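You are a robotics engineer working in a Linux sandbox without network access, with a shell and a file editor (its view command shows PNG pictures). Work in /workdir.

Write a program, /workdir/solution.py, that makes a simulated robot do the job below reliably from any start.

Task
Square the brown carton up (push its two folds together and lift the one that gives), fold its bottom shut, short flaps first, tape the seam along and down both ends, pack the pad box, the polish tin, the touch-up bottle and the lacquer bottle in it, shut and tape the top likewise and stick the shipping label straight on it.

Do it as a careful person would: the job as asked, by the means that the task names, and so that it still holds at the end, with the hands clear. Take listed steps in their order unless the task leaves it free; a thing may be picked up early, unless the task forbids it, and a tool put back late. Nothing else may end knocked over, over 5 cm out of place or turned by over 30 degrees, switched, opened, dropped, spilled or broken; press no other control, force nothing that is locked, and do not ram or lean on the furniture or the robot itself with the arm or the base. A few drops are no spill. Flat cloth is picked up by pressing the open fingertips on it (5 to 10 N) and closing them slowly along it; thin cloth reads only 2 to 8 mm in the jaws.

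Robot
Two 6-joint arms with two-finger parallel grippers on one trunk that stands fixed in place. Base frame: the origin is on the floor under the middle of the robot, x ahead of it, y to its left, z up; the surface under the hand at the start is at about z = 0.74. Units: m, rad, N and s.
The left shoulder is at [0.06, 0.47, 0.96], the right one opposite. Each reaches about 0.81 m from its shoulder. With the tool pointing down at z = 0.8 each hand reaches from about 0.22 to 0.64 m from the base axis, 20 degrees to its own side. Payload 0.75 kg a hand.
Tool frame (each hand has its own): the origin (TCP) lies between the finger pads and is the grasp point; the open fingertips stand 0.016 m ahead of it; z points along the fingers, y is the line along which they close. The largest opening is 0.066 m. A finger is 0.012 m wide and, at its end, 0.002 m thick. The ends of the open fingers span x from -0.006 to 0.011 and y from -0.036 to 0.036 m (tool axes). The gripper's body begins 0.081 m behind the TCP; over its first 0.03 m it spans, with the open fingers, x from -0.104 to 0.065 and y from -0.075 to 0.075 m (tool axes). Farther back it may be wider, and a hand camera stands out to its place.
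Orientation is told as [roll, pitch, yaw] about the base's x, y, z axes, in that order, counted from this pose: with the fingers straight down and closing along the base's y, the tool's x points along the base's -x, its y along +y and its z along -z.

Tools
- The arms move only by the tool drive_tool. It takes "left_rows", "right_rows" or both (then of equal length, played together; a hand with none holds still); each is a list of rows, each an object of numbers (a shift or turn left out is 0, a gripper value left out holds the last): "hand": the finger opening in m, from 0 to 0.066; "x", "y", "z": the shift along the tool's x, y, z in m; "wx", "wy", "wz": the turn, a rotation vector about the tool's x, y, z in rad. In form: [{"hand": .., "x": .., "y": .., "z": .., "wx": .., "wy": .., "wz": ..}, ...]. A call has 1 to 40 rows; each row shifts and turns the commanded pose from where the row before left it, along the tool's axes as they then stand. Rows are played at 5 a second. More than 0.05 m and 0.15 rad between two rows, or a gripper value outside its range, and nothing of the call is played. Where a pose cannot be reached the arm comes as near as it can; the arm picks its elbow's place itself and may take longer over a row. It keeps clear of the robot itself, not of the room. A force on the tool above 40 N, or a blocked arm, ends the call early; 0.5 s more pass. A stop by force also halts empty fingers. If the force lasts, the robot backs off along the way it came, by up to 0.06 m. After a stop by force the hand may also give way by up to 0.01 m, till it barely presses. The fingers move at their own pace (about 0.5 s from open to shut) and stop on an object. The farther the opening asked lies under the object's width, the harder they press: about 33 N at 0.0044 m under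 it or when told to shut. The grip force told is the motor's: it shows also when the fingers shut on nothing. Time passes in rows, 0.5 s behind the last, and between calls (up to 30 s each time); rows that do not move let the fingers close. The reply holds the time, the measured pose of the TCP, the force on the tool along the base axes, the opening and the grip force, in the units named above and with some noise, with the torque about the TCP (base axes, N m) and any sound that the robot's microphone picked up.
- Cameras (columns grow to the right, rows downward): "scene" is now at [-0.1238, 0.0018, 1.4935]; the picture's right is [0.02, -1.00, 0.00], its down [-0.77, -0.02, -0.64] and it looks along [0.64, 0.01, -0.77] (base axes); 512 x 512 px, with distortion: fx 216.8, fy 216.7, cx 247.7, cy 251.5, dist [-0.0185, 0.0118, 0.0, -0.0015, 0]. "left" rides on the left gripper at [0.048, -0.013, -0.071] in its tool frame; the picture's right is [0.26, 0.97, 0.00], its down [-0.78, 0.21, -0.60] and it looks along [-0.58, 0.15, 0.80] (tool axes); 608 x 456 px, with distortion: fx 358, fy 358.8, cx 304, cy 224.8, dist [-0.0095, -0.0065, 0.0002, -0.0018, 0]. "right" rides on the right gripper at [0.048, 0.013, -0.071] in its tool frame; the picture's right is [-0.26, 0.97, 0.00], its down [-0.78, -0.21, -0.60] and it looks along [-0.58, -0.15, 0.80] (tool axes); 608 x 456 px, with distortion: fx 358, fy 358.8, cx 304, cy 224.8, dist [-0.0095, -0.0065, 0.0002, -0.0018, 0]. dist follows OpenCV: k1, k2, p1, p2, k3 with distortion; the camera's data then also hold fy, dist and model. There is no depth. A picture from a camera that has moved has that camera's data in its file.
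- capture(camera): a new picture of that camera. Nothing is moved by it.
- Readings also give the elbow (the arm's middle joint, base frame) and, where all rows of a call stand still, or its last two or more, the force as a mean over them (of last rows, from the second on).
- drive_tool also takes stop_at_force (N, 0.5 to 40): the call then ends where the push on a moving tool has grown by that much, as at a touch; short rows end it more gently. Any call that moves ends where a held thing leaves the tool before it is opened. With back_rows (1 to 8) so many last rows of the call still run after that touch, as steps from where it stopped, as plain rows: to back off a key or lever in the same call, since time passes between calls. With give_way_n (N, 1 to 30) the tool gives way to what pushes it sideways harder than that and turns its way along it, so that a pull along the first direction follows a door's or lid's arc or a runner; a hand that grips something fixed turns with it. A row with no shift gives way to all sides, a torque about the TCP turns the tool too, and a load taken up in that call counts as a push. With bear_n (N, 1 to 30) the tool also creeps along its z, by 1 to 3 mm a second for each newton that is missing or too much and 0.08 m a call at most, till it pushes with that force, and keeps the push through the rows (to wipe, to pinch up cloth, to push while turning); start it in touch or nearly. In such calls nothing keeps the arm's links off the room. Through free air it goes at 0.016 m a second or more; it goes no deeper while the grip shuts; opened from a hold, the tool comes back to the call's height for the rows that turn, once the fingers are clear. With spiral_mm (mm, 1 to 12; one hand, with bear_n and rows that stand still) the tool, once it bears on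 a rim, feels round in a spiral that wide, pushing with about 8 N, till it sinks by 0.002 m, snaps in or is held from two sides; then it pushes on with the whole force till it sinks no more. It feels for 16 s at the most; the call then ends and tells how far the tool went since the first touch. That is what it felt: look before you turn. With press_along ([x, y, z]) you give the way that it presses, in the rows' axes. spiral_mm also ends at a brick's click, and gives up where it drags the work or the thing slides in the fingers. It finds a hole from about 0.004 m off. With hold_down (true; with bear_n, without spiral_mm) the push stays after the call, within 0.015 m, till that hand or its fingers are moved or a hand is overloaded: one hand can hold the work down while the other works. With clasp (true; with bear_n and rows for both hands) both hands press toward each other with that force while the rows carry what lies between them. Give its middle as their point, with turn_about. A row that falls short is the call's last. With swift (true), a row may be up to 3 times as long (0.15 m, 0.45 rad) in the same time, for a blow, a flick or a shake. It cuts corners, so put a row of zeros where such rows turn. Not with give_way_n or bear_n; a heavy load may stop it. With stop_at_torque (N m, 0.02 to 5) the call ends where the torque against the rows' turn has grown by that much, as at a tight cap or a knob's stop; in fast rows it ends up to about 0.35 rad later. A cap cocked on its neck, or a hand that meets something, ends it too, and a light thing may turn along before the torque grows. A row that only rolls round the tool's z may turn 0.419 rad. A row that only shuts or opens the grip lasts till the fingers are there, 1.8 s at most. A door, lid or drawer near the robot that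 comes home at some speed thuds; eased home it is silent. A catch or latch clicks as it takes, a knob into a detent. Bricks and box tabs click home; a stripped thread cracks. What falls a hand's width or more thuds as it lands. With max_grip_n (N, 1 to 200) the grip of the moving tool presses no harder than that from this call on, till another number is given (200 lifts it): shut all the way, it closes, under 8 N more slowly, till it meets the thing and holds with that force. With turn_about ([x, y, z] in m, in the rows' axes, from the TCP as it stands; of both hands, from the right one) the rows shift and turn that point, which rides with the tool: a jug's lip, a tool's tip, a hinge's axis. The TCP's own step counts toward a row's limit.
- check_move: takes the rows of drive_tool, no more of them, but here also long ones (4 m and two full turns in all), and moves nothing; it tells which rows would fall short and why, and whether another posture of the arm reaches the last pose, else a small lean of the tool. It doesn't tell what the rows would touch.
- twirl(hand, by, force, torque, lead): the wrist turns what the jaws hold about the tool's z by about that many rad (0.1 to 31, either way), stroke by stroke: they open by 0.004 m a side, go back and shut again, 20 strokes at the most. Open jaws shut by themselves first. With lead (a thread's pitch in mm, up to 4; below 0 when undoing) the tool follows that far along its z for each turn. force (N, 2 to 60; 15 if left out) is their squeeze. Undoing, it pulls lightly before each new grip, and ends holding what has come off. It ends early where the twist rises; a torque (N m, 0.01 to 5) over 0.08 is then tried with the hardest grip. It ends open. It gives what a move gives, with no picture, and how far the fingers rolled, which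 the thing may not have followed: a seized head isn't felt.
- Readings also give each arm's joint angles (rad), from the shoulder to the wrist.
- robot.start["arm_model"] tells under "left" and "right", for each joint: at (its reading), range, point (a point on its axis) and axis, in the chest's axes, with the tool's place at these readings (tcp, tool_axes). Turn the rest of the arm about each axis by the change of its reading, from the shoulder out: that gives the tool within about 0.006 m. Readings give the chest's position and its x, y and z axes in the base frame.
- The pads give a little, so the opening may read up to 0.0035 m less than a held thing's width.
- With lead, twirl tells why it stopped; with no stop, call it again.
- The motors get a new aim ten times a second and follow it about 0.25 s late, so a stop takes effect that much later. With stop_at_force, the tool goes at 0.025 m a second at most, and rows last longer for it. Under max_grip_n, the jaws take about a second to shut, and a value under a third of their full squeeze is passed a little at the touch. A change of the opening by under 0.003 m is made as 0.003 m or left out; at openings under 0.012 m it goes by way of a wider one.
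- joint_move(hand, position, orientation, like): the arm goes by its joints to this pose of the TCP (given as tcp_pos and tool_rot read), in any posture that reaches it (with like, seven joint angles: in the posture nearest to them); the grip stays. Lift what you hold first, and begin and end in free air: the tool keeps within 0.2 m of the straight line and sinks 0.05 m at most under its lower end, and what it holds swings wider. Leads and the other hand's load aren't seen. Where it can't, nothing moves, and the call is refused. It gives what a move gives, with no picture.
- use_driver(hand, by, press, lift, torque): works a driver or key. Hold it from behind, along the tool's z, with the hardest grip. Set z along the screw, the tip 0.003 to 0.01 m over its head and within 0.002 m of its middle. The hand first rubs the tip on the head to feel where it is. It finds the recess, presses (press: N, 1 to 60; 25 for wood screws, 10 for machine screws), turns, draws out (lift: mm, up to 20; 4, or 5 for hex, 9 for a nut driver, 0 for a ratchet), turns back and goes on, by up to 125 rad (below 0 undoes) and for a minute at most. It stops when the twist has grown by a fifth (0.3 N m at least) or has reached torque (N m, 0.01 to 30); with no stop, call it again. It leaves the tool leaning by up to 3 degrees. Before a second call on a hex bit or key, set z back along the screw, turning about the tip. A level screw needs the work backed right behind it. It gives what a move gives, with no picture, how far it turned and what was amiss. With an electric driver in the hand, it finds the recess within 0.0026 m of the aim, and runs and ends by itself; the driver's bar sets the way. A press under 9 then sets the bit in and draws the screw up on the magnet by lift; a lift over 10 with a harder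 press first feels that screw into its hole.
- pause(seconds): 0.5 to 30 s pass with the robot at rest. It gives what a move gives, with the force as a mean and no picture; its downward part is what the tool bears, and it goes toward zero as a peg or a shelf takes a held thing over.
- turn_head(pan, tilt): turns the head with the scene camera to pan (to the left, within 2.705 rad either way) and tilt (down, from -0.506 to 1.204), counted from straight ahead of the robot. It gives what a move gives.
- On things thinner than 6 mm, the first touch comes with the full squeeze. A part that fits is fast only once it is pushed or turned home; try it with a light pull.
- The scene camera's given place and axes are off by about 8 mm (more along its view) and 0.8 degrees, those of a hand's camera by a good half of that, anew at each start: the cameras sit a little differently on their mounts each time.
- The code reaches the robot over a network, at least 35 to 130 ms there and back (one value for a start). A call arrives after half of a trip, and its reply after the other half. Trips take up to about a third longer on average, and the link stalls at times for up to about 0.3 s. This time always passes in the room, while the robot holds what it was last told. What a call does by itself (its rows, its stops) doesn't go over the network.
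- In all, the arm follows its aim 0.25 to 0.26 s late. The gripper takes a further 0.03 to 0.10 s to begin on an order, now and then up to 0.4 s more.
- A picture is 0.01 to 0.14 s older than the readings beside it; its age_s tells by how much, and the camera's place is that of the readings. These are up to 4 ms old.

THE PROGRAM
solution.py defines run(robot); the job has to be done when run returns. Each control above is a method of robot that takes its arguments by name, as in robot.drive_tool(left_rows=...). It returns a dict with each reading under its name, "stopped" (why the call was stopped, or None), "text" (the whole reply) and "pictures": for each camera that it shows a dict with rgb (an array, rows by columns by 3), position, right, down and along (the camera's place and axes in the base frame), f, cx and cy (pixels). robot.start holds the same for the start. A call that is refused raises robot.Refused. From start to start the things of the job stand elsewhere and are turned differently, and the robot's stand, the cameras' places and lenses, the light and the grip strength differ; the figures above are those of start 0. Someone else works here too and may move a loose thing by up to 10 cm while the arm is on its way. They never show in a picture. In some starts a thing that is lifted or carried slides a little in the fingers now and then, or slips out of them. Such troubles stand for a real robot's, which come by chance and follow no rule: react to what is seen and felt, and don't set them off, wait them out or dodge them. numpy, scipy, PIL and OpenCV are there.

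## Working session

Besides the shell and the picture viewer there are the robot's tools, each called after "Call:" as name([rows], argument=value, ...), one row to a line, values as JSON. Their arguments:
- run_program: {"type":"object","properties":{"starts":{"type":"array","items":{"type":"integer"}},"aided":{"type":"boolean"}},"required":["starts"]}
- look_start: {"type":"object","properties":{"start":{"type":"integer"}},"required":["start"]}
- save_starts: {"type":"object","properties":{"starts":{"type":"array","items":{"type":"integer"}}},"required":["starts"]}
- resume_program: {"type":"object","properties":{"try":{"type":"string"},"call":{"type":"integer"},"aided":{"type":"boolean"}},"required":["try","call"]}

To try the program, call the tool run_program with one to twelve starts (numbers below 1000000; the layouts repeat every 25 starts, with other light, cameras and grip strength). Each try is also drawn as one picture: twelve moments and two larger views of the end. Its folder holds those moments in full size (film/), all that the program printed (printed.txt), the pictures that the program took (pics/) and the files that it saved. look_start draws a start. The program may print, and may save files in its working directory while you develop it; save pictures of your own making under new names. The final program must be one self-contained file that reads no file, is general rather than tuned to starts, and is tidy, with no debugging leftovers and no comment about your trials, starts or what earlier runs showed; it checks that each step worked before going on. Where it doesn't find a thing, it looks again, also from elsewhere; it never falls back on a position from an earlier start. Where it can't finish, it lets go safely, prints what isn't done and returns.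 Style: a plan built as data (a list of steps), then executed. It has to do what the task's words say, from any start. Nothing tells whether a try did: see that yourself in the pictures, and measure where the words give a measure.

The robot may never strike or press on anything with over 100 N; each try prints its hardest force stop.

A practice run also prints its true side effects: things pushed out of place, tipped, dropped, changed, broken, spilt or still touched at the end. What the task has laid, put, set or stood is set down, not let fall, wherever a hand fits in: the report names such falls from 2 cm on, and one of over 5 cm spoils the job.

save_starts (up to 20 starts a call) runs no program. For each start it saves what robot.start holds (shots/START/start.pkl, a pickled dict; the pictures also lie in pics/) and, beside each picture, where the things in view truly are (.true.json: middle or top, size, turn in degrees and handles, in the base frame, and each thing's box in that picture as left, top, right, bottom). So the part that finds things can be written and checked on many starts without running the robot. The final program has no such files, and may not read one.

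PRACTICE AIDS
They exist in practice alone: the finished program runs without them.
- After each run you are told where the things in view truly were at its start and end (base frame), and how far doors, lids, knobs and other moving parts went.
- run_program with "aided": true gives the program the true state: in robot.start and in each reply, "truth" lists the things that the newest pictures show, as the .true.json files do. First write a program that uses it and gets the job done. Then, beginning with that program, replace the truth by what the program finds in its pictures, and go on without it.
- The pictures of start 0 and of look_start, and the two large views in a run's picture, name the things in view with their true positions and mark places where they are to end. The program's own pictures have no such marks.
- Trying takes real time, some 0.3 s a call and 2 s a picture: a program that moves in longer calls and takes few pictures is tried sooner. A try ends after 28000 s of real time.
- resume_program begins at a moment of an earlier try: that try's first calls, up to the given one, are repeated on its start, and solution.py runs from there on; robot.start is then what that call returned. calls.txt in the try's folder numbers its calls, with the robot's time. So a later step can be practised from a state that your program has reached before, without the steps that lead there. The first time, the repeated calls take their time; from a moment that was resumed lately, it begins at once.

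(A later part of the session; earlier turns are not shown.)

```bash
cd /workdir && cat src/g_goods.py src/h_label.py
```

```text
# ---------------------------------------------------------------- the goods

SQUEEZE = 12
PARKING = [(-3, 0.5), (-16, 0.5), (-29, 0.5), (-42, 0.5), (-10, 0.38), (-36, 0.38)]     # from the right shoulder: azimuth, distance

# A good's place in the carton: along and across the seam, the floor's height there, and how the hand may hold it.
Berth = namedtuple('Berth', 'along across floor facing styles')


def hold_on(good, facing, lean, offset=0.0, roll=0, skew=0):
    """The tool in a good's frame: its bulky side toward `facing`, its pads `offset` along from the middle."""
    R = yawed(facing + skew) @ turn_about((1, 0, 0), roll) @ leaning(vec(1, 0, 0), lean)
    height = min(good.spans[0][2][1] - 0.009, 0.054 - 0.012 * sin(lean) ** 2)
    return Frame(heading(facing) * offset + UP * height - R @ vec(TIP_MIDDLE, 0, TIP - 0.007), R)


def hold_styles(good, frame):
    """The leans and slants that a good may be taken with, the plainest first."""
    leans = 10, 20, 30, 40, 48, 54
    if not frame.is_upright:
        styles = itertools.product([way * lean for lean in range(40, 141, 10) for way in (1, -1)], (0,), (0, -8, 8), (0,))
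    elif is_round(good):
        styles = itertools.product((*leans, 60, -40, -50), (0,), (0, -8, 8), (0,))
    else:
        styles = itertools.product((0, *leans, -40), (0, -0.015, -0.025), (0, -8, 8, -16, 16), (0, -10, 10, -20, 20))
    plainest = vec(0 if frame.is_upright else 90, 0, 0, 0)
    return sorted(styles, key=lambda style: np.abs(np.abs(style) - plainest) @ (0.5, 800, 2.5, 2))


def descent(side, way, height, slant=0.0):
    """Ways that come down to this one, leaning away from the shoulder where the reach needs it.

    With a slant they come from behind the fingers, so that the hand's camera has the goal in view.
    """
    def most_leeway(tool):
        return max(map(leeway, joint_choices(side, tool)), default=-1)

    wanted, sideways = min(0.2, most_leeway(way) - 0.005), np.cross(way.p - SHOULDER[side], UP)
    ways, lean, back = [way], 0, UP - slant * way.R[:, 2] * (1, 1, 0)
    for rise in height * np.linspace(0, 1, 6 + int(height / 0.015))[1:] ** 1.3:
        while most_leeway(high := Way(way.p + back * rise, turn_about(sideways, lean) @ way.R)) < wanted and lean < 40:
            lean += 2
        ways.insert(0, high)
    return ways


def opening_for(good):
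    return min(WIDE, np.ptp(good.spans[0][1]) + 0.026)


def ease_of(job, side, good, tool):
    """How well an arm can come down to a tool pose, by its leeway and its gap to other things; or None."""
    if max(map(leeway, joint_choices(side, tool)), default=-1) < 0.035:
        return None
    ways = descent(side, Way(*tool), 0.06, 1)
    start, least = best_start(side, ways)
    if least < 0.03:
        return None
    track = trace(side, ways, start)
    gap = min(job.body.room(side, q, opening_for(good), [good.name])[1:-1].min() for q in track[::-4])
    q = track[-1]
    balls = job.body.arms[side].balls(q, opening_for(good))
    over_table = balls[:, 2] - balls[:, 3] - TABLE
    if gap < 0.002 or abs(q[4]) < STRAIGHT or over_table[[0, 4]].min() < 0.002 or over_table[8:].min() < 0.005:
        return None
    return 3 * min(least, 0.2) + 15 * min(gap, 0.03) - 0.08 * abs(q[5]) - 0.05 * abs(q[3])


def easiest(job, side, good, options):
    """Of these frames and holds for a good, the pair that an arm manages best; or None."""
    rated = [(ease, option) for option in options if (ease := ease_of(job, side, good, option[0] * option[1]))]
    return max(rated, key=lambda pair: pair[0])[1] if rated else None


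def hold_for(job, side, good, frame, style):
    option = easiest(job, side, good, [(frame, hold_on(good, facing, *style))
                                       for facing in range(0, 360, 5 if is_round(good) else 180)])
    return option and option[1]


def plan_carry(job, side, good, goals):
    """A hold that an arm can take a good with, and the first of the lists of goals that it can then set it on; or None."""
    frame = job.places[good.name]
    for style in hold_styles(good, frame):
        hold = hold_for(job, side, good, frame, style)
        for frames in goals if hold else ():
            option = easiest(job, side, good, [(goal, hold) for goal in frames])
            if option:
                return good, side, hold, option[0]
    return None


def parking_goals(job, good, rest):
    """The free places beside the right arm. The pad box, or a fallen bottle's foot, is to point away from the shoulder."""
    taken = [job.places[other.name].p for other in GOODS if other is not good or job.places[good.name].is_upright]
    turns = range(140, 221, 20) if rest is TOPPLED else range(0, 360, 15) if is_round(good) else (0, -20, 20, 180, 160, 200)
    spots = [level(*(SHOULDER['right'] + heading(azimuth) * distance)[:2], TABLE, azimuth) for azimuth, distance in PARKING]
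    return [[spot * level(0, 0, 0, angle) * rest for angle in turns]
            for spot in spots if all(norm(point - spot.p) > 0.085 for point in taken)]


def relay_goals(job, good, rest):
    """Places on the flat carton from where the right arm can take a good on."""
    def suits(frame):
        leans = (50, -50) if rest is TOPPLED else (30,)
        return (is_round(good) and rest is BASE) or any(hold_for(job, 'right', good, frame, (lean,)) for lean in leans)

    if job.opened > 2 or job.is_on_carton(job.places[good.name].p):
        return []
    spots = [job.carton * level(x, y, FLAT_HEIGHT, 0) for x, y in ((0.02, -0.12), (0.07, -0.15), (-0.03, -0.1))]
    return [list(filter(suits, (spot * level(0, 0, 0, angle) * rest for angle in range(0, 360, 15)))) for spot in spots]


def plan_shove(job, good):
    """An arm, and the ways on which its shut fingers can push a good toward a shoulder; or None."""
    body, middle = job.body, job.footing(good, job.places[good.name].at(*good.spot)).p + UP * 0.011
    others, shut = body.blocks((good.name, 'backdrop'))[1:], hand_balls(0)
    for length, target, swerve, side, lean in itertools.product((0.07, 0.045), SIDES[::-1], (0, -25, 25, -50, 50), SIDES, range(10, 55, 4)):
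        push = heading(azimuth_of(SHOULDER[target] - middle) + swerve)
        way = fingertips_at(middle, leaning(heading(azimuth_of(middle - SHOULDER[side])), lean), opening=0.0)
        while gaps_to_blocks(np.c_[Frame(way.p, way.R).place(shut[:, :3]), shut[:, 3]], body.things[good.name]).min() < 0.005:
            way = way._replace(p=way.p - push * 0.004)
        ways = [way._replace(p=way.p + push * gone) for gone in np.linspace(0, length, 12)]
        if (gaps_to_blocks(np.r_[middle + push * length, 0.03][None], others).min() > 0 and best_start(side, ways)[1] > 0.03
                and all(ease_of(job, side, good, Frame(end.p, end.R)) for end in (ways[0], ways[-1]))):
            return good, side, ways
    return None


def pick_good(job, good, side, hold):
    body, (length, width, height) = job.body, np.ptp(good.spans[0], axis=1)
    ways = descent(side, Way(*(job.places[good.name] * hold)), 0.06, 1)
    body.travel({side: [ways[0]._replace(opening=WIDE)] + ways[1:]})
    ways = descent(side, Way(*(confirm(job, good, side) * hold)), 0.06, 1)
    body.follow({side: [way._replace(opening=opening_for(good)) for way in ways[:4]]})
    body.settle(side)
    body.follow({side: ways[4:]})
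    body.grip(side, 0.0, max_grip_n=SQUEEZE)
    body.wait(0.5)
    job.sure.discard(good.name)
    require(-0.007 < body.opening(side) - width < 0.012, f'the fingers missed the {good.name}')
    del body.things[good.name]
    job.held[side] = good, hold
    body.arms[side].load = Load(np.array([[*hold.local(UP * height / 2), norm((length, height)) / 2]]))
    body.arms[side].opening = width
    body.follow({side: descent(side, ways[-1], 0.05)[-2::-1]})


def set_good(job, side, frame, height, slant=1):
    """Sets down what a hand holds, from that height, and goes back up."""
    body, (good, hold) = job.body, job.held[side]
    ways = descent(side, raised(Way(*(frame * hold)), 0.002), height)
    body.travel({side: ways}, step=0.025)
    middle = len(ways) // 3
    body.follow({side: ways[1:middle]})
    body.settle(side)
    require(body.opening(side) > 0.012, f'the {good.name} has slipped out')
    body.follow({side: ways[middle:]})
    body.arms[side].load = EMPTY
    body.grip(side, min(WIDE, body.opening(side) + 0.014), max_grip_n=200)
    del job.held[side]
    job.note(good, frame)
    body.follow({side: descent(side, ways[-1], height, slant)[-2::-1]})


def make_room_for(job, side):
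    if abs(job.body.arms[OTHER[side]].way.p[1]) < 0.35:
        job.body.rest(OTHER[side])


def carry(job, good, side, hold, goal):
    make_room_for(job, side)
    pick_good(job, good, side, hold)
    set_good(job, side, goal, 0.06)
    job.body.grip(side, WIDE)
    confirm(job, good, side)


def shove(job, good, side, ways):
    body, down = job.body, descent(side, ways[0], 0.06, 1)
    make_room_for(job, side)
    body.travel({side: [down[0]._replace(opening=WIDE)] + down[1:] + ways})
    confirm(job, good, side)
    body.grip(side, 0.0)
    job.sure.discard(good.name)
    body.follow({side: down[1:] + ways[1:] + descent(side, ways[-3], 0.06)[::-1]})
    body.grip(side, WIDE)
    job.note(good, job.places[good.name].moved(ways[-2].p - ways[0].p))
    find(job, good)


def move_toward_parking(job, goods):
    """Moves one of these goods on.

    What the right arm cannot reach, the left one hands on by way of the flat carton. A fallen bottle that cannot be
    stood up as it lies is first laid handier, and what neither hand can take is shoved nearer.
    """
    carries = (plan_carry(job, side, good, goals(job, good, rest))
               for rest in (BASE, TOPPLED) for side, goals in (('right', parking_goals), ('left', relay_goals))
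               for good in goods if rest is BASE or not job.places[good.name].is_upright)
    for action, plans in ((carry, carries), (shove, (plan_shove(job, good) for good in goods))):
        if plan := next(filter(None, plans), None):
            action(job, *plan)
            return
    raise Failure(f'the {goods[0].name} is out of reach')


def is_parked(job, good):
    frame = job.places[good.name]
    return good.name in job.sure and frame.is_upright and frame.p[1] < SHOULDER['right'][1] + 0.01


def set_goods_aside(job):
    """Clears the middle of the table."""
    for good in GOODS:
        if good.name not in job.sure:
            find(job, good)
    for _ in range(3 * len(GOODS)):
        if waiting := [good for good in GOODS if not is_parked(job, good)]:
            move_toward_parking(job, sorted(waiting, key=lambda good: norm(job.places[good.name].p - SHOULDER['right'])))


def are_goods_aside(job):
    return all(is_parked(job, good) for good in GOODS)


def pack(job, good, berth):
    """Stands a good on the carton's floor, clear of where the flaps will swing."""
    def best_hold():
        return next(filter(None, (hold_for(job, 'right', good, job.places[good.name], style) for style in berth.styles)), None)

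    def distance(other):
        return norm(job.places[other.name].p - job.places[good.name].p)

    body = job.body
    find(job, good)
    for _ in range(3):
        if not best_hold():
            move_toward_parking(job, sorted((g for g in GOODS if g.name in body.things and distance(g) < 0.1), key=distance))
    hold = best_hold()
    require(hold, f'the {good.name} is out of reach')
    look(job)
    body.rest('left')
    box = job.carton
    goal = box * level(berth.along, berth.across, TABLE + berth.floor - box.p[2], berth.facing - azimuth_of(-hold.R[:, 0]))
    pick_good(job, good, 'right', hold)
    body.travel({'right': descent('right', Way(*(goal * hold)), 0.197)}, step=0.025)
    confirm_carton(job)
    set_good(job, 'right', goal, 0.195, slant=0)
    del body.things[good.name]


def is_packed(job, good):
    """Looks where the good was set down; failing that, on the table and then all over the carton's floor."""
    def is_inside(frame):
        return (np.abs(floor.local(frame.p)[:2]) < (LENGTH / 2, WIDTH / 2)).all()

    floor, last = job.carton * level(0, 0, TABLE + 0.006 - job.carton.p[2], 0), job.places[good.name]
    if is_inside(last) and measure(good, [job.eyes.peer('right', last.at(*good.spot), -UP, 0.3)], last, 0.02):
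        return True
    found = locate(job, good)
    if found and not is_inside(found):
        return False
    job.body.things.pop(good.name, None)
    for slant in (0, 0.25, -0.25):
        views = [job.eyes.peer('right', floor.p, floor.R[:, 1] * slant - UP, 0.3)]
        for along in (-0.06, 0, 0.06):
            near = floor * level(along, 0, 0, 0)
            if (measure(good, views, near, 0.055, good.turns)
                    or (good in BOTTLES and measure(good, views, near * TOPPLED, 0.055, range(0, 360, 12)))):
                return True
    return False


# ---------------------------------------------------------------- the label

PINCH = 0.017 - LABEL_LENGTH / 2        # where along the label the fingertips hold it
LABEL_SPOT = level(0, -0.02, CARD, 180)  # its place on the lid: along the seam, and over the tape's edge


def pinch_pose(label, skew):
    """The left fingers over and under the label's near end, pitched down."""
    def pose(_, ahead, height, pitch, opening):
        axes = label.R @ yawed(skew)
        R = axes_from(axes[:, 0] * cos(pitch) - UP * sin(pitch), -axes[:, 1])
        return fingertips_at(label.at(PINCH + ahead, 0, height), R, opening=opening)
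    return pose


def peeling_keys(pitch):
    return ([(-0.05, 0.03, pitch, 0.03), (-0.03, 0, pitch, 0.03)], [(-0.03, 0, pitch, 0.03), (0, 0, pitch, 0.03)],
            [(0, 0, pitch, 0), (-0.002, 0.02, pitch, 0), (0.01, 0.06, pitch, 0), (0, 0.13, pitch, 0)])


def plan_pinch(job, label):
    """The flattest pitch and the least skew with which the left hand gets at the label."""
    for pitch, skew in sorted(itertools.product((25, 32, 39, 46), (0, -12, 12, -24, 24)), key=lambda o: o[0] + abs(o[1])):
        ways = ways_through('left', pinch_pose(label, skew), sum(peeling_keys(pitch), []))
        start, least = best_start('left', ways)
        if least > 0.08 and all(job.body.room('left', q, 0.03, [LABEL.name]).min() > 0.008
                                for q in trace('left', ways, start)[::6]):
            return pitch, skew
    raise Failure('the label is out of reach')


def peel_label(job):
    """Takes the label off its feeder."""
    body, label = job.body, find(job, LABEL)
    pitch, skew = job.pinch = plan_pinch(job, label)
    pose, (near, pinch, peel) = pinch_pose(label, skew), peeling_keys(pitch)
    body.approach(['left'], pose, near, pinch, peel)
    body.sweep(['left'], pose, near)
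    body.settle('left')
    body.sweep(['left'], pose, pinch, step=0.005)
    body.grip('left', 0.0)
    body.wait(0.5)
    hold = label.inverse * body.tool('left')
    job.held['left'] = LABEL, hold
    body.arms['left'].load = Load(np.array([[*hold.local(ZERO), 0.055]]))
    body.sweep(['left'], pose, peel, step=0.004)


def measure_label(job):
    """How the label in the left hand is shifted and turned from where it was meant to be."""
    meant, pinch = job.body.tool('left') * job.held['left'][1].inverse, Frame(vec(PINCH, 0, 0), np.eye(3))

    def model(values):
        drooping = pinch * Frame(ZERO, turn_about((0, 1, 0), values[3])) * pinch.inverse
        return placed(meant * drooping * level(*values[:2], 0, values[2]), label_shape()), [view.frame for view in views]

    for direction in ((0.3, 0.6, -1), (0.6, 0.3, -1), (0, 0.8, -1)):
        views = [job.eyes.peer('right', meant.p, vec(*direction), 0.27), job.eyes.snap('scene')]
        result = fit(views, model, (0, 0, 0, 12), (0.004, 0.004, 8, 10), (0.02, 0.012, 0.006, 0.003, 0.002))
        if result.support > 0.4:
            return level(*result.values[:2], 0, result.values[2])
    forget_held(job, 'left')
    raise Failure('the label has not come along')


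def smoothing_pose(spot):
    """The right hand's fingertips on the label where it lies."""
    def pose(_, along, height, push):
        return fingertips_at(spot.at(along, 0, height), leaning(-spot.R[:, 0], 30), TIP_FRONT, 0.04, -UP * push)
    return pose


def lay_label(job):
    """Lays the label on the lid, far end first; the right hand holds that down while the left lets go, then smooths it."""
    body, spot, pitch, skew = job.body, job.carton * LABEL_SPOT, job.pinch[0] + 10, job.pinch[1]
    near = [(0.018, 0.1, pitch, 0), (0.018, 0.06, pitch, 0)]
    lay = [near[-1], (0.018, 0.048, pitch, 0), (0.009, 0.035, pitch, 0), (0.004, 0.02, pitch, 0), (0.001, 0.008, pitch, 0)]
    leave = [(0.001, 0.008, pitch, 0.008), (-0.03, 0.012, pitch, 0.008), (-0.06, 0.05, pitch, 0.008)]
    hold = [(0.035, 0.05, 0), (0.035, 0.012, 0), (0.035, 0, 0), (0.035, 0, 8)]
    approach_carton(job, pinch_pose(spot, skew), near, lay, leave, sides=['left'])
    pinch, smooth = pinch_pose(spot * measure_label(job).inverse, skew), smoothing_pose(spot)
    body.sweep(['left'], pinch, near)
    body.settle('left')
    body.sweep(['left'], pinch, lay, step=0.004)
    body.arms['left'].load = EMPTY
    body.approach(['right'], smooth, hold)
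    body.sweep(['right'], smooth, hold, step=0.005)
    body.grip('left', 0.008)
    del job.held['left']
    body.sweep(['left'], pinch, leave, step=0.004)
    body.rest('left')
    presses = hold[-1:]
    for before, along in itertools.pairwise(np.linspace(0.035, -0.04, 6)):
        presses += [(before, 0, 0), (before, 0.012, 0), (along, 0.012, 0), (along, 0, 0), (along, 0, 10), (along, 0, 10)]
    body.sweep(['right'], smooth, presses + [(-0.04, 0, 0), (-0.04, 0.05, 0)])


def stick_label(job):
    if 'left' not in job.held:
        slide_box(job, LABEL_SITE, 0.015, 8)
        job.body.rest('right')
        peel_label(job)
    lay_label(job)


def is_labelled(job):
    look(job)
    if 'left' in job.held:
        return False
    spot = job.carton * LABEL_SPOT
    sightings = (measure(LABEL._replace(shape=label_shape()), watch(job, spot.p), spot, 0.03, range(-30, 31, 5)) for _ in range(2))
    return any(found and abs(wrap(found.yaw - spot.yaw)) < 8 for found in sightings)


def put_label_back(job):
    pose, (near, pinch, peel) = pinch_pose(job.places[LABEL.name], job.pinch[1]), peeling_keys(job.pinch[0])
    job.body.approach(['left'], pose, peel[::-1], near[::-1])
    job.body.sweep(['left'], pose, peel[::-1], step=0.004)
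    forget_held(job, 'left')
    job.body.sweep(['left'], pose, pinch[::-1] + near[:1])
```

```bash
cd /workdir && cat src/f_tape.py src/i_plan.py
```

```text
# ---------------------------------------------------------------- taping

def gun_grasp(x, y, z, pitch):
    return Frame(vec(x, y, z), rot_y(-math.radians(pitch)) @ HAND_DOWN @ yawed(180))


GUN_GRASP = gun_grasp(-0.187, 0.0316, -0.003, 10)       # the tool as it takes the lying gun
GUN_HANGING = gun_grasp(-0.193, 0.033, -0.007, 52)      # and once the gun has swung down to its stop
GUN_SWING = vec(0, 1, 0, 1, 0, 1)                       # the turns and shifts that the fingers leave it
GUN_BALLS = np.array([(x, y, z, 0.018) for x, y in ((0, 0), (-0.012, 0.018), (-0.035, 0.03)) for z in (-0.014, 0.014)]
                     + [(-0.105 + 0.027 * cos(a), 0.06 + 0.027 * sin(a), 0, 0.034) for a in range(0, 360, 60)]
                     + [(x, 0.0316, 0, 0.02) for x in np.linspace(-0.17, -0.283, 5)])


def gun_load(grasp):
    balls = np.c_[grasp.local(GUN_BALLS[:, :3]), GUN_BALLS[:, 3]]
    return Load(balls, 0.35, grasp.local((-0.11, 0.04, 0)), grasp.local(ZERO))


def measure_grasp(job, heed=1):
    """Sees how the gun sits in the left hand, and takes over the turns and shifts that it is to `heed`.

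    Returns whether the gun was seen.
    """
    body, (_, grasp) = job.body, job.held['left']
    view, tool = job.eyes.snap('left'), body.tool('left')
    result = fit([view], lambda change: (placed(tool * nudged(grasp, change).inverse, GUN.shape), [view.frame]),
                 np.zeros(6), (0.02, 0.1, 0.02, 0.006, 0.0015, 0.006), (0.02, 0.012, 0.006, 0.003, 0.002))
    if result.support > 0.4:
        grasp = nudged(grasp, result.values * heed)
        job.held['left'], body.arms['left'].load = (GUN, grasp), gun_load(grasp)
    return result.support > 0.4


class Roller:
    """Steers the gun's roller over the carton."""

    def __init__(self, job, key):
        self.job, self.body, self.box = job, job.body, job.carton
        self.key = vec(*key)    # where it was last sent
        self.stray = ZERO       # how far the soft arm lets it stray sideways for each newton of its push
        self.aside = 0.0        # how far beside the seam it is steered

    def pose(self, _, along, height, pitch, push_along, push_up):
        """The roller at `along` and `height` from the middle of the lid, the handle raised by `pitch`."""
        seam = self.box.R[:, 0]
        x, y = -seam * cos(pitch) - UP * sin(pitch), -seam * sin(pitch) + UP * cos(pitch)
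        force = seam * push_along + UP * push_up
        gun = Frame(self.box.at(along, self.aside, CARD + height) - self.stray * norm(force), np.c_[x, y, np.cross(x, y)])
        return Way(*(gun * self.job.held['left'][1]), force=force)

    def roll(self, keys, step=0.005):
        """Goes on through these keys; returns where along the seam it has got to."""
        arm = self.body.arms['left']
        self.body.sweep(['left'], self.pose, [self.key, *keys], step)
        self.key, place, push = vec(*keys[-1]), self.body.tool('left').place(arm.load.point), norm(arm.force)
        off = place - Frame(*arm.way[:2]).place(arm.load.point)
        self.stray = np.clip(off - arm.force * (off @ arm.force) / push ** 2, -0.012, 0.012) / push if push > 3 else ZERO
        along, _, height = self.box.local(place)
        require(height > CARD + self.key[1] - 0.013, 'the roller has slipped off the lid')
        return along

    def press(self, keys):
        """Rolls from key to key.

        Where no tape is heard to come off, it looks whether the gun has swung in the fingers, and goes over that stretch
        again, harder and to either side.
        """
        for last in keys:
            first = self.key
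            self.roll([last])
            for aside, gain in ((self.aside, 1.15), (-0.007, 1.15), (0.006, 1.3)):
                if 'rip' not in self.body.sounds:
                    measure_grasp(self.job, GUN_SWING)
                    self.aside, harder = aside, vec(1, 1, 1, gain, gain)
                    self.roll([last * harder])
                    self.roll([first * harder, last * harder])
            self.key, self.aside = vec(*last), self.aside if 'rip' in self.body.sounds else 0.0
            self.body.sounds.clear()


def hold_pose(box):
    """The right hand's open fingertips on the lid, one on each long flap."""
    def pose(_, along, across, height, push):
        R = leaning(heading(box.yaw + np.interp(height, (0, 0.045), (52, 40))), 40)
        return fingertips_at(box.at(along, across, CARD + height), R, TIP_FRONT, WIDE, -UP * push)
    return pose


TAIL = 0.043
GUN_NEAR = [(-0.138, -0.03, 92, 0, 0), (-0.13, -TAIL, 92, 0, 0)]
GUN_TO_WALL = [(-0.118, -TAIL, 92, 0, 0)]
GUN_UP_WALL = [(-0.115, -TAIL, 92, 5.5, 0), (-0.115, -0.012, 92, 5.5, 1)]
GUN_OFF_WALL = [(-0.115, -0.004, 92, 0, 1)]
GUN_ONTO_LID = [(-0.117, 0.018, 92, 0, 1), (-0.076, 0.018, 92, 1, 0), (-0.076, 0.012, 92, 0, -7), (-0.076, 0.012, 92, 0, -14)]
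GUN_TO_EDGE = [(along, 0.012, 92, 0, -14) for along in (-0.081, -0.088, -0.089, -0.091)]
GUN_ALONG = [(along, 0.012, np.interp(along, (-0.069, 0, 0.085), (88, 64, 39)), 0, np.interp(along, (-0.04, 0.085), (-14, -9)))
             for along in np.linspace(-0.066, 0.085, 7)]
GUN_OFF_LID = [(0.1, 0.012, 35, 1, -6), (0.112, 0.01, 35, 2, 0), (0.121, 0.005, 35, 1, 0), (0.121, -0.011, 35, 0, -1)]
GUN_DOWN_WALL = [(0.115, -0.011, 35, -6.5, -1), (0.115, -TAIL + 0.003, 35, -6.5, -1)]
GUN_CUT = [(0.115, -TAIL, 58, -5, 0), (0.115, -TAIL, 58, 0, 0), (0.135, -TAIL, 58, 0, 0), (0.135, 0.03, 58, 0, 0)]
HOLD_FAR = [(0.065, 0, 0.07, 0), (0.065, 0, 0.04, 0), (0.065, 0, 0, 20)]
HOLD_ASIDE = [HOLD_FAR[-1], (0.065, 0, 0, 0), (0.065, -0.01, 0.02, 0), (-0.03, -0.16, 0.05, 0)]
HOLD_NEAR = [HOLD_ASIDE[-1], (-0.05, 0, 0.04, 0), (-0.05, 0, 0.005, 0), (-0.05, 0, 0, 0), (-0.05, 0, 0, 15)]
HOLD_AWAY = [HOLD_NEAR[-1], (-0.05, 0, 0, 0), (-0.05, 0, 0.03, 0), HOLD_ASIDE[-1]]
GUN_KEYS = GUN_NEAR + GUN_UP_WALL + GUN_ONTO_LID + GUN_ALONG + GUN_OFF_LID + GUN_CUT
HOLD_KEYS = HOLD_FAR + HOLD_ASIDE + HOLD_NEAR + HOLD_AWAY


def take_gun(job):
    """Takes the gun by its handle, gently at first so that it swings down to its stop as it is lifted."""
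    body = job.body
    way = Way(*(find(job, GUN) * GUN_GRASP), 0.05)
    body.travel({'left': [raised(way, 0.08), way, raised(way, 0.26)]})
    confirm(job, GUN, 'left')
    body.glide({'left': raised(way, 0.03)})
    body.settle('left')
    body.glide({'left': way}, step=0.008)
    body.grip('left', 0.0, max_grip_n=12)
    body.wait(1)
    require(0.012 < body.opening('left') < 0.03, 'the fingers missed the tape gun')
    del body.things[GUN.name]
    job.gun_home = job.gun_home or job.places[GUN.name]
    job.held['left'] = GUN, GUN_HANGING
    body.shift('left', UP * 0.16, step=0.008)
    body.wait(1)
    body.grip('left', 0.0, max_grip_n=200)
    body.arms['left'].load, body.arms['left'].opening = gun_load(GUN_HANGING), 0.02
    body.shift('left', UP * 0.08)
    require(measure_grasp(job), 'the tape gun has not come along')


def put_gun_back(job):
    """Lowers the gun onto its place, where it swings back to level between the loosened fingers."""
    body, place = job.body, job.gun_home
    way = Way(*(place * GUN_GRASP))
    body.travel({'left': [raised(way, 0.22), way]}, step=0.025)
    body.glide({'left': raised(way, 0.145)}, step=0.015)
    body.arms['left'].load = EMPTY
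    body.grip('left', 0.0, max_grip_n=12)
    body.glide({'left': raised(way, 0.002)}, step=0.008)
    body.grip('left', 0.05, max_grip_n=200)
    del job.held['left']
    job.gun_home = None
    job.note(GUN, place)
    body.shift('left', UP * 0.08, step=0.015)


def lay_tape(job):
    """One strip: up the near end wall, along the seam and down the far one, while the right hand holds the lid."""
    body, hold, roller = job.body, hold_pose(job.carton), Roller(job, GUN_NEAR[0])
    approach_carton(job, roller.pose, GUN_KEYS, sides=['left'])
    require(measure_grasp(job), 'the tape gun has slipped')
    roller.roll(GUN_NEAR, step=0.008)
    body.settle('left')
    body.approach(['right'], hold, HOLD_KEYS)
    body.sweep(['right'], hold, HOLD_FAR, step=0.005)
    roller.roll(GUN_TO_WALL)
    body.sounds.clear()
    roller.press(GUN_UP_WALL)
    roller.roll(GUN_OFF_WALL)
    roller.roll(GUN_ONTO_LID)
    measure_grasp(job, GUN_SWING)
    for key in GUN_TO_EDGE:
        if roller.roll([key]) < -0.085:
            break
    roller.press(GUN_ALONG[:1])
    body.sweep(['right'], hold, HOLD_ASIDE, step=0.015)
    roller.press(GUN_ALONG[1:])
    body.sweep(['right'], hold, HOLD_NEAR, step=0.012)
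    roller.roll(GUN_OFF_LID)
    roller.press(GUN_DOWN_WALL)
    roller.roll(GUN_CUT, step=0.006)
    body.sweep(['right'], hold, HOLD_AWAY, step=0.015)


def tape_seam(job, site):
    slide_box(job, site, 0.012, 5)
    job.body.rest('right')
    take_gun(job)
    lay_tape(job)
    job.flaps[1::2] = 90
    note_standing(job)
    put_gun_back(job)


def shows_tape(view, box, spot, normal):
    """Whether a spot of the carton has a deeper colour than the card either side of it."""
    points = box.place([vec(*spot) + (0, across, 0) for across in (-0.012, 0.012, -0.045, 0.045)])
    columns, rows = np.clip(view.project(points), 0, np.subtract(view.size, 1)).astype(int).T
    depths = np.where(view.hidden[rows, columns], math.nan, view.saturation[rows, columns])
    return unit(view.frame.p - points[0]) @ normal > 0.2 and depths[:2].sum() > 1.22 * depths[2:].sum()


def is_taped(job):
    look(job)
    box, seam, eyes = job.carton, job.carton.R[:, 0], job.eyes
    if job.flaps[1::2].min() < 70:
        return False
    spots = [((along, 0, CARD), UP) for along in np.linspace(-0.085, 0.085, 5)]
    spots += [((end * (LENGTH / 2 + CARD), 0, -0.025), end * seam) for end in (-1, 1)]
    for slant in (0.6, 0.9, 0.4):
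        eyes.go({side: eyes.near_stance(side, box.at(-INWARD[side] * 0.07, 0, 0),
                                        INWARD[side] * (seam * slant + (0, 0.4, 0)) - UP, 0.28) for side in SIDES})
        views = [eyes.snap(side) for side in SIDES]
        spots = [spot for spot in spots if not any(shows_tape(view, box, *spot) for view in views)]
        if not spots:
            return True
    return False


def return_gun(job):
    """Needed only where the gun has slipped from the hand."""
    if job.gun_home:
        take_gun(job)
        put_gun_back(job)


def is_gun_back(job):
    return job.gun_home is None


# ---------------------------------------------------------------- the plan

# A step's action is tried till its check finds the work done.
Step = namedtuple('Step', 'text action check tries', defaults=(4,))


def spreading(end, site, flare):
    return Step(f"spread the {end}'s long flaps", partial(flare_long_flaps, site=site, flare=flare),
                partial(are_long_flaps_out, flare=flare))


def shutting(end, site):
    return [Step(f"fold the {end}'s short flaps", partial(fold_short_flaps, site=site), are_short_flaps_down),
            Step(f"fold the {end}'s long flaps", partial(fold_long_flaps, site=site), are_long_flaps_down),
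            Step(f'tape the {end}', partial(tape_seam, site=site), is_taped)]


def packing(good, berth):
    return Step(f'pack the {good.name}', partial(pack, good=good, berth=berth), partial(is_packed, good=good))


def clear_hands(job):
    job.body.rest(*SIDES)


def are_hands_clear(job):
    return all(job.body.tool(side).p[2] > TABLE + 0.25 for side in SIDES)


PLAN = [
    Step('find the carton and calibrate on it', calibrate, is_calibrated),
    Step('find the other things', survey, has_surveyed),
    Step('set the goods aside', set_goods_aside, are_goods_aside, tries=8),
    Step('square the carton up', square_carton, is_square, tries=9),
    Step('stand it up', stand_carton_up, is_standing),
    spreading('bottom', BOTTOM_SITE, SLIGHT_FLARE),
    *shutting('bottom', BOTTOM_SITE),
    Step('turn it over', turn_box_over, is_turned),
    spreading('top', TOP_SITE, WIDE_FLARE),
    packing(PAD_BOX, Berth(0.038, 0, 0.0075, 0, [(20, -0.02), (17, -0.023), (23, -0.018)])),
    packing(TIN, Berth(-0.036, 0, 0.0075, 0, [(-5,), (0,)])),
    packing(TOUCH_UP, Berth(-0.004, 0.043, 0.005, 90, [(15,), (10,)])),
    packing(LACQUER, Berth(-0.004, -0.043, 0.005, -90, [(5,), (10,)])),
    *shutting('top', TOP_SITE),
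    Step('stick the label on', stick_label, is_labelled),
    Step('put the tape gun back', return_gun, is_gun_back),
    Step('take the hands away', clear_hands, are_hands_clear),
]


def way_out(job, side):
    """The way that takes a hand back along its fingers, or the tape gun's roller up and off the carton's end."""
    tool = job.body.tool(side)
    back = -0.03 * tool.R[:, 2]
    if side in job.held and job.held[side][0] is GUN:
        along = job.carton.local(tool.place(job.body.arms[side].load.point))[0]
        back = job.carton.R[:, 0] * np.sign(along) * 0.025 * (abs(along) > LENGTH / 2 - 0.015)
    return Way(tool.p + back + UP * 0.02, tool.R)


def let_go(job):
    """Takes both hands off whatever they touch, and puts down a good or the gun."""
    body = job.body
    body.anchor()
    for side in SIDES:
        if side not in job.held:
            if body.opening(side) > 0.008:
                body.grip(side, min(WIDE, body.opening(side) + 0.012), max_grip_n=200)
        elif job.held[side][0] is not LABEL:
            body.grip(side, 0.0)
            if body.opening(side) < 0.008:
                forget_held(job, side)
    touching = [side for side, arm in body.arms.items() if body.room(side, arm.q)[:-1].min() < 0.02]
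    if touching:
        body.glide({side: Way(*body.tool(side)) for side in touching})
        body.glide({side: way_out(job, side) for side in touching}, step=0.008)
    for side, (thing, _) in list(job.held.items()):
        if thing is GUN:
            body.rest('right')
            put_gun_back(job)
        elif thing is not LABEL:
            set_good(job, side, job.places[thing.name], 0.06)


def give_up(job):
    if 'left' in job.held and job.held['left'][0] is LABEL:
        put_label_back(job)
    clear_hands(job)


def guarded(job, text, function):
    """The function's result; or None, with the hands made free, where it meets with trouble."""
    try:
        return function(job)
    except Failure as trouble:
        print(f'Trying to {text}: {trouble}.')
    for _ in range(3):
        try:
            let_go(job)
            break
        except Failure as trouble:
            print(f'Letting go: {trouble}.')
    return None


def carry_out(job, step):
    for job.attempt in range(step.tries):
        guarded(job, step.text, step.action)
        verdicts = (guarded(job, step.text, step.check) for _ in range(3))
        done = next((verdict for verdict in verdicts if verdict is not None), None)
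        if done or done is None:
            return done
    return False


def run(robot):
    job = Job(robot)
    for number, step in enumerate(PLAN):
        if not carry_out(job, step):
            guarded(job, 'take the hands away', give_up)
            print('Not done:', '; '.join(later.text for later in PLAN[number:]))
            return
    print('The carton is packed, taped and labelled.')
```

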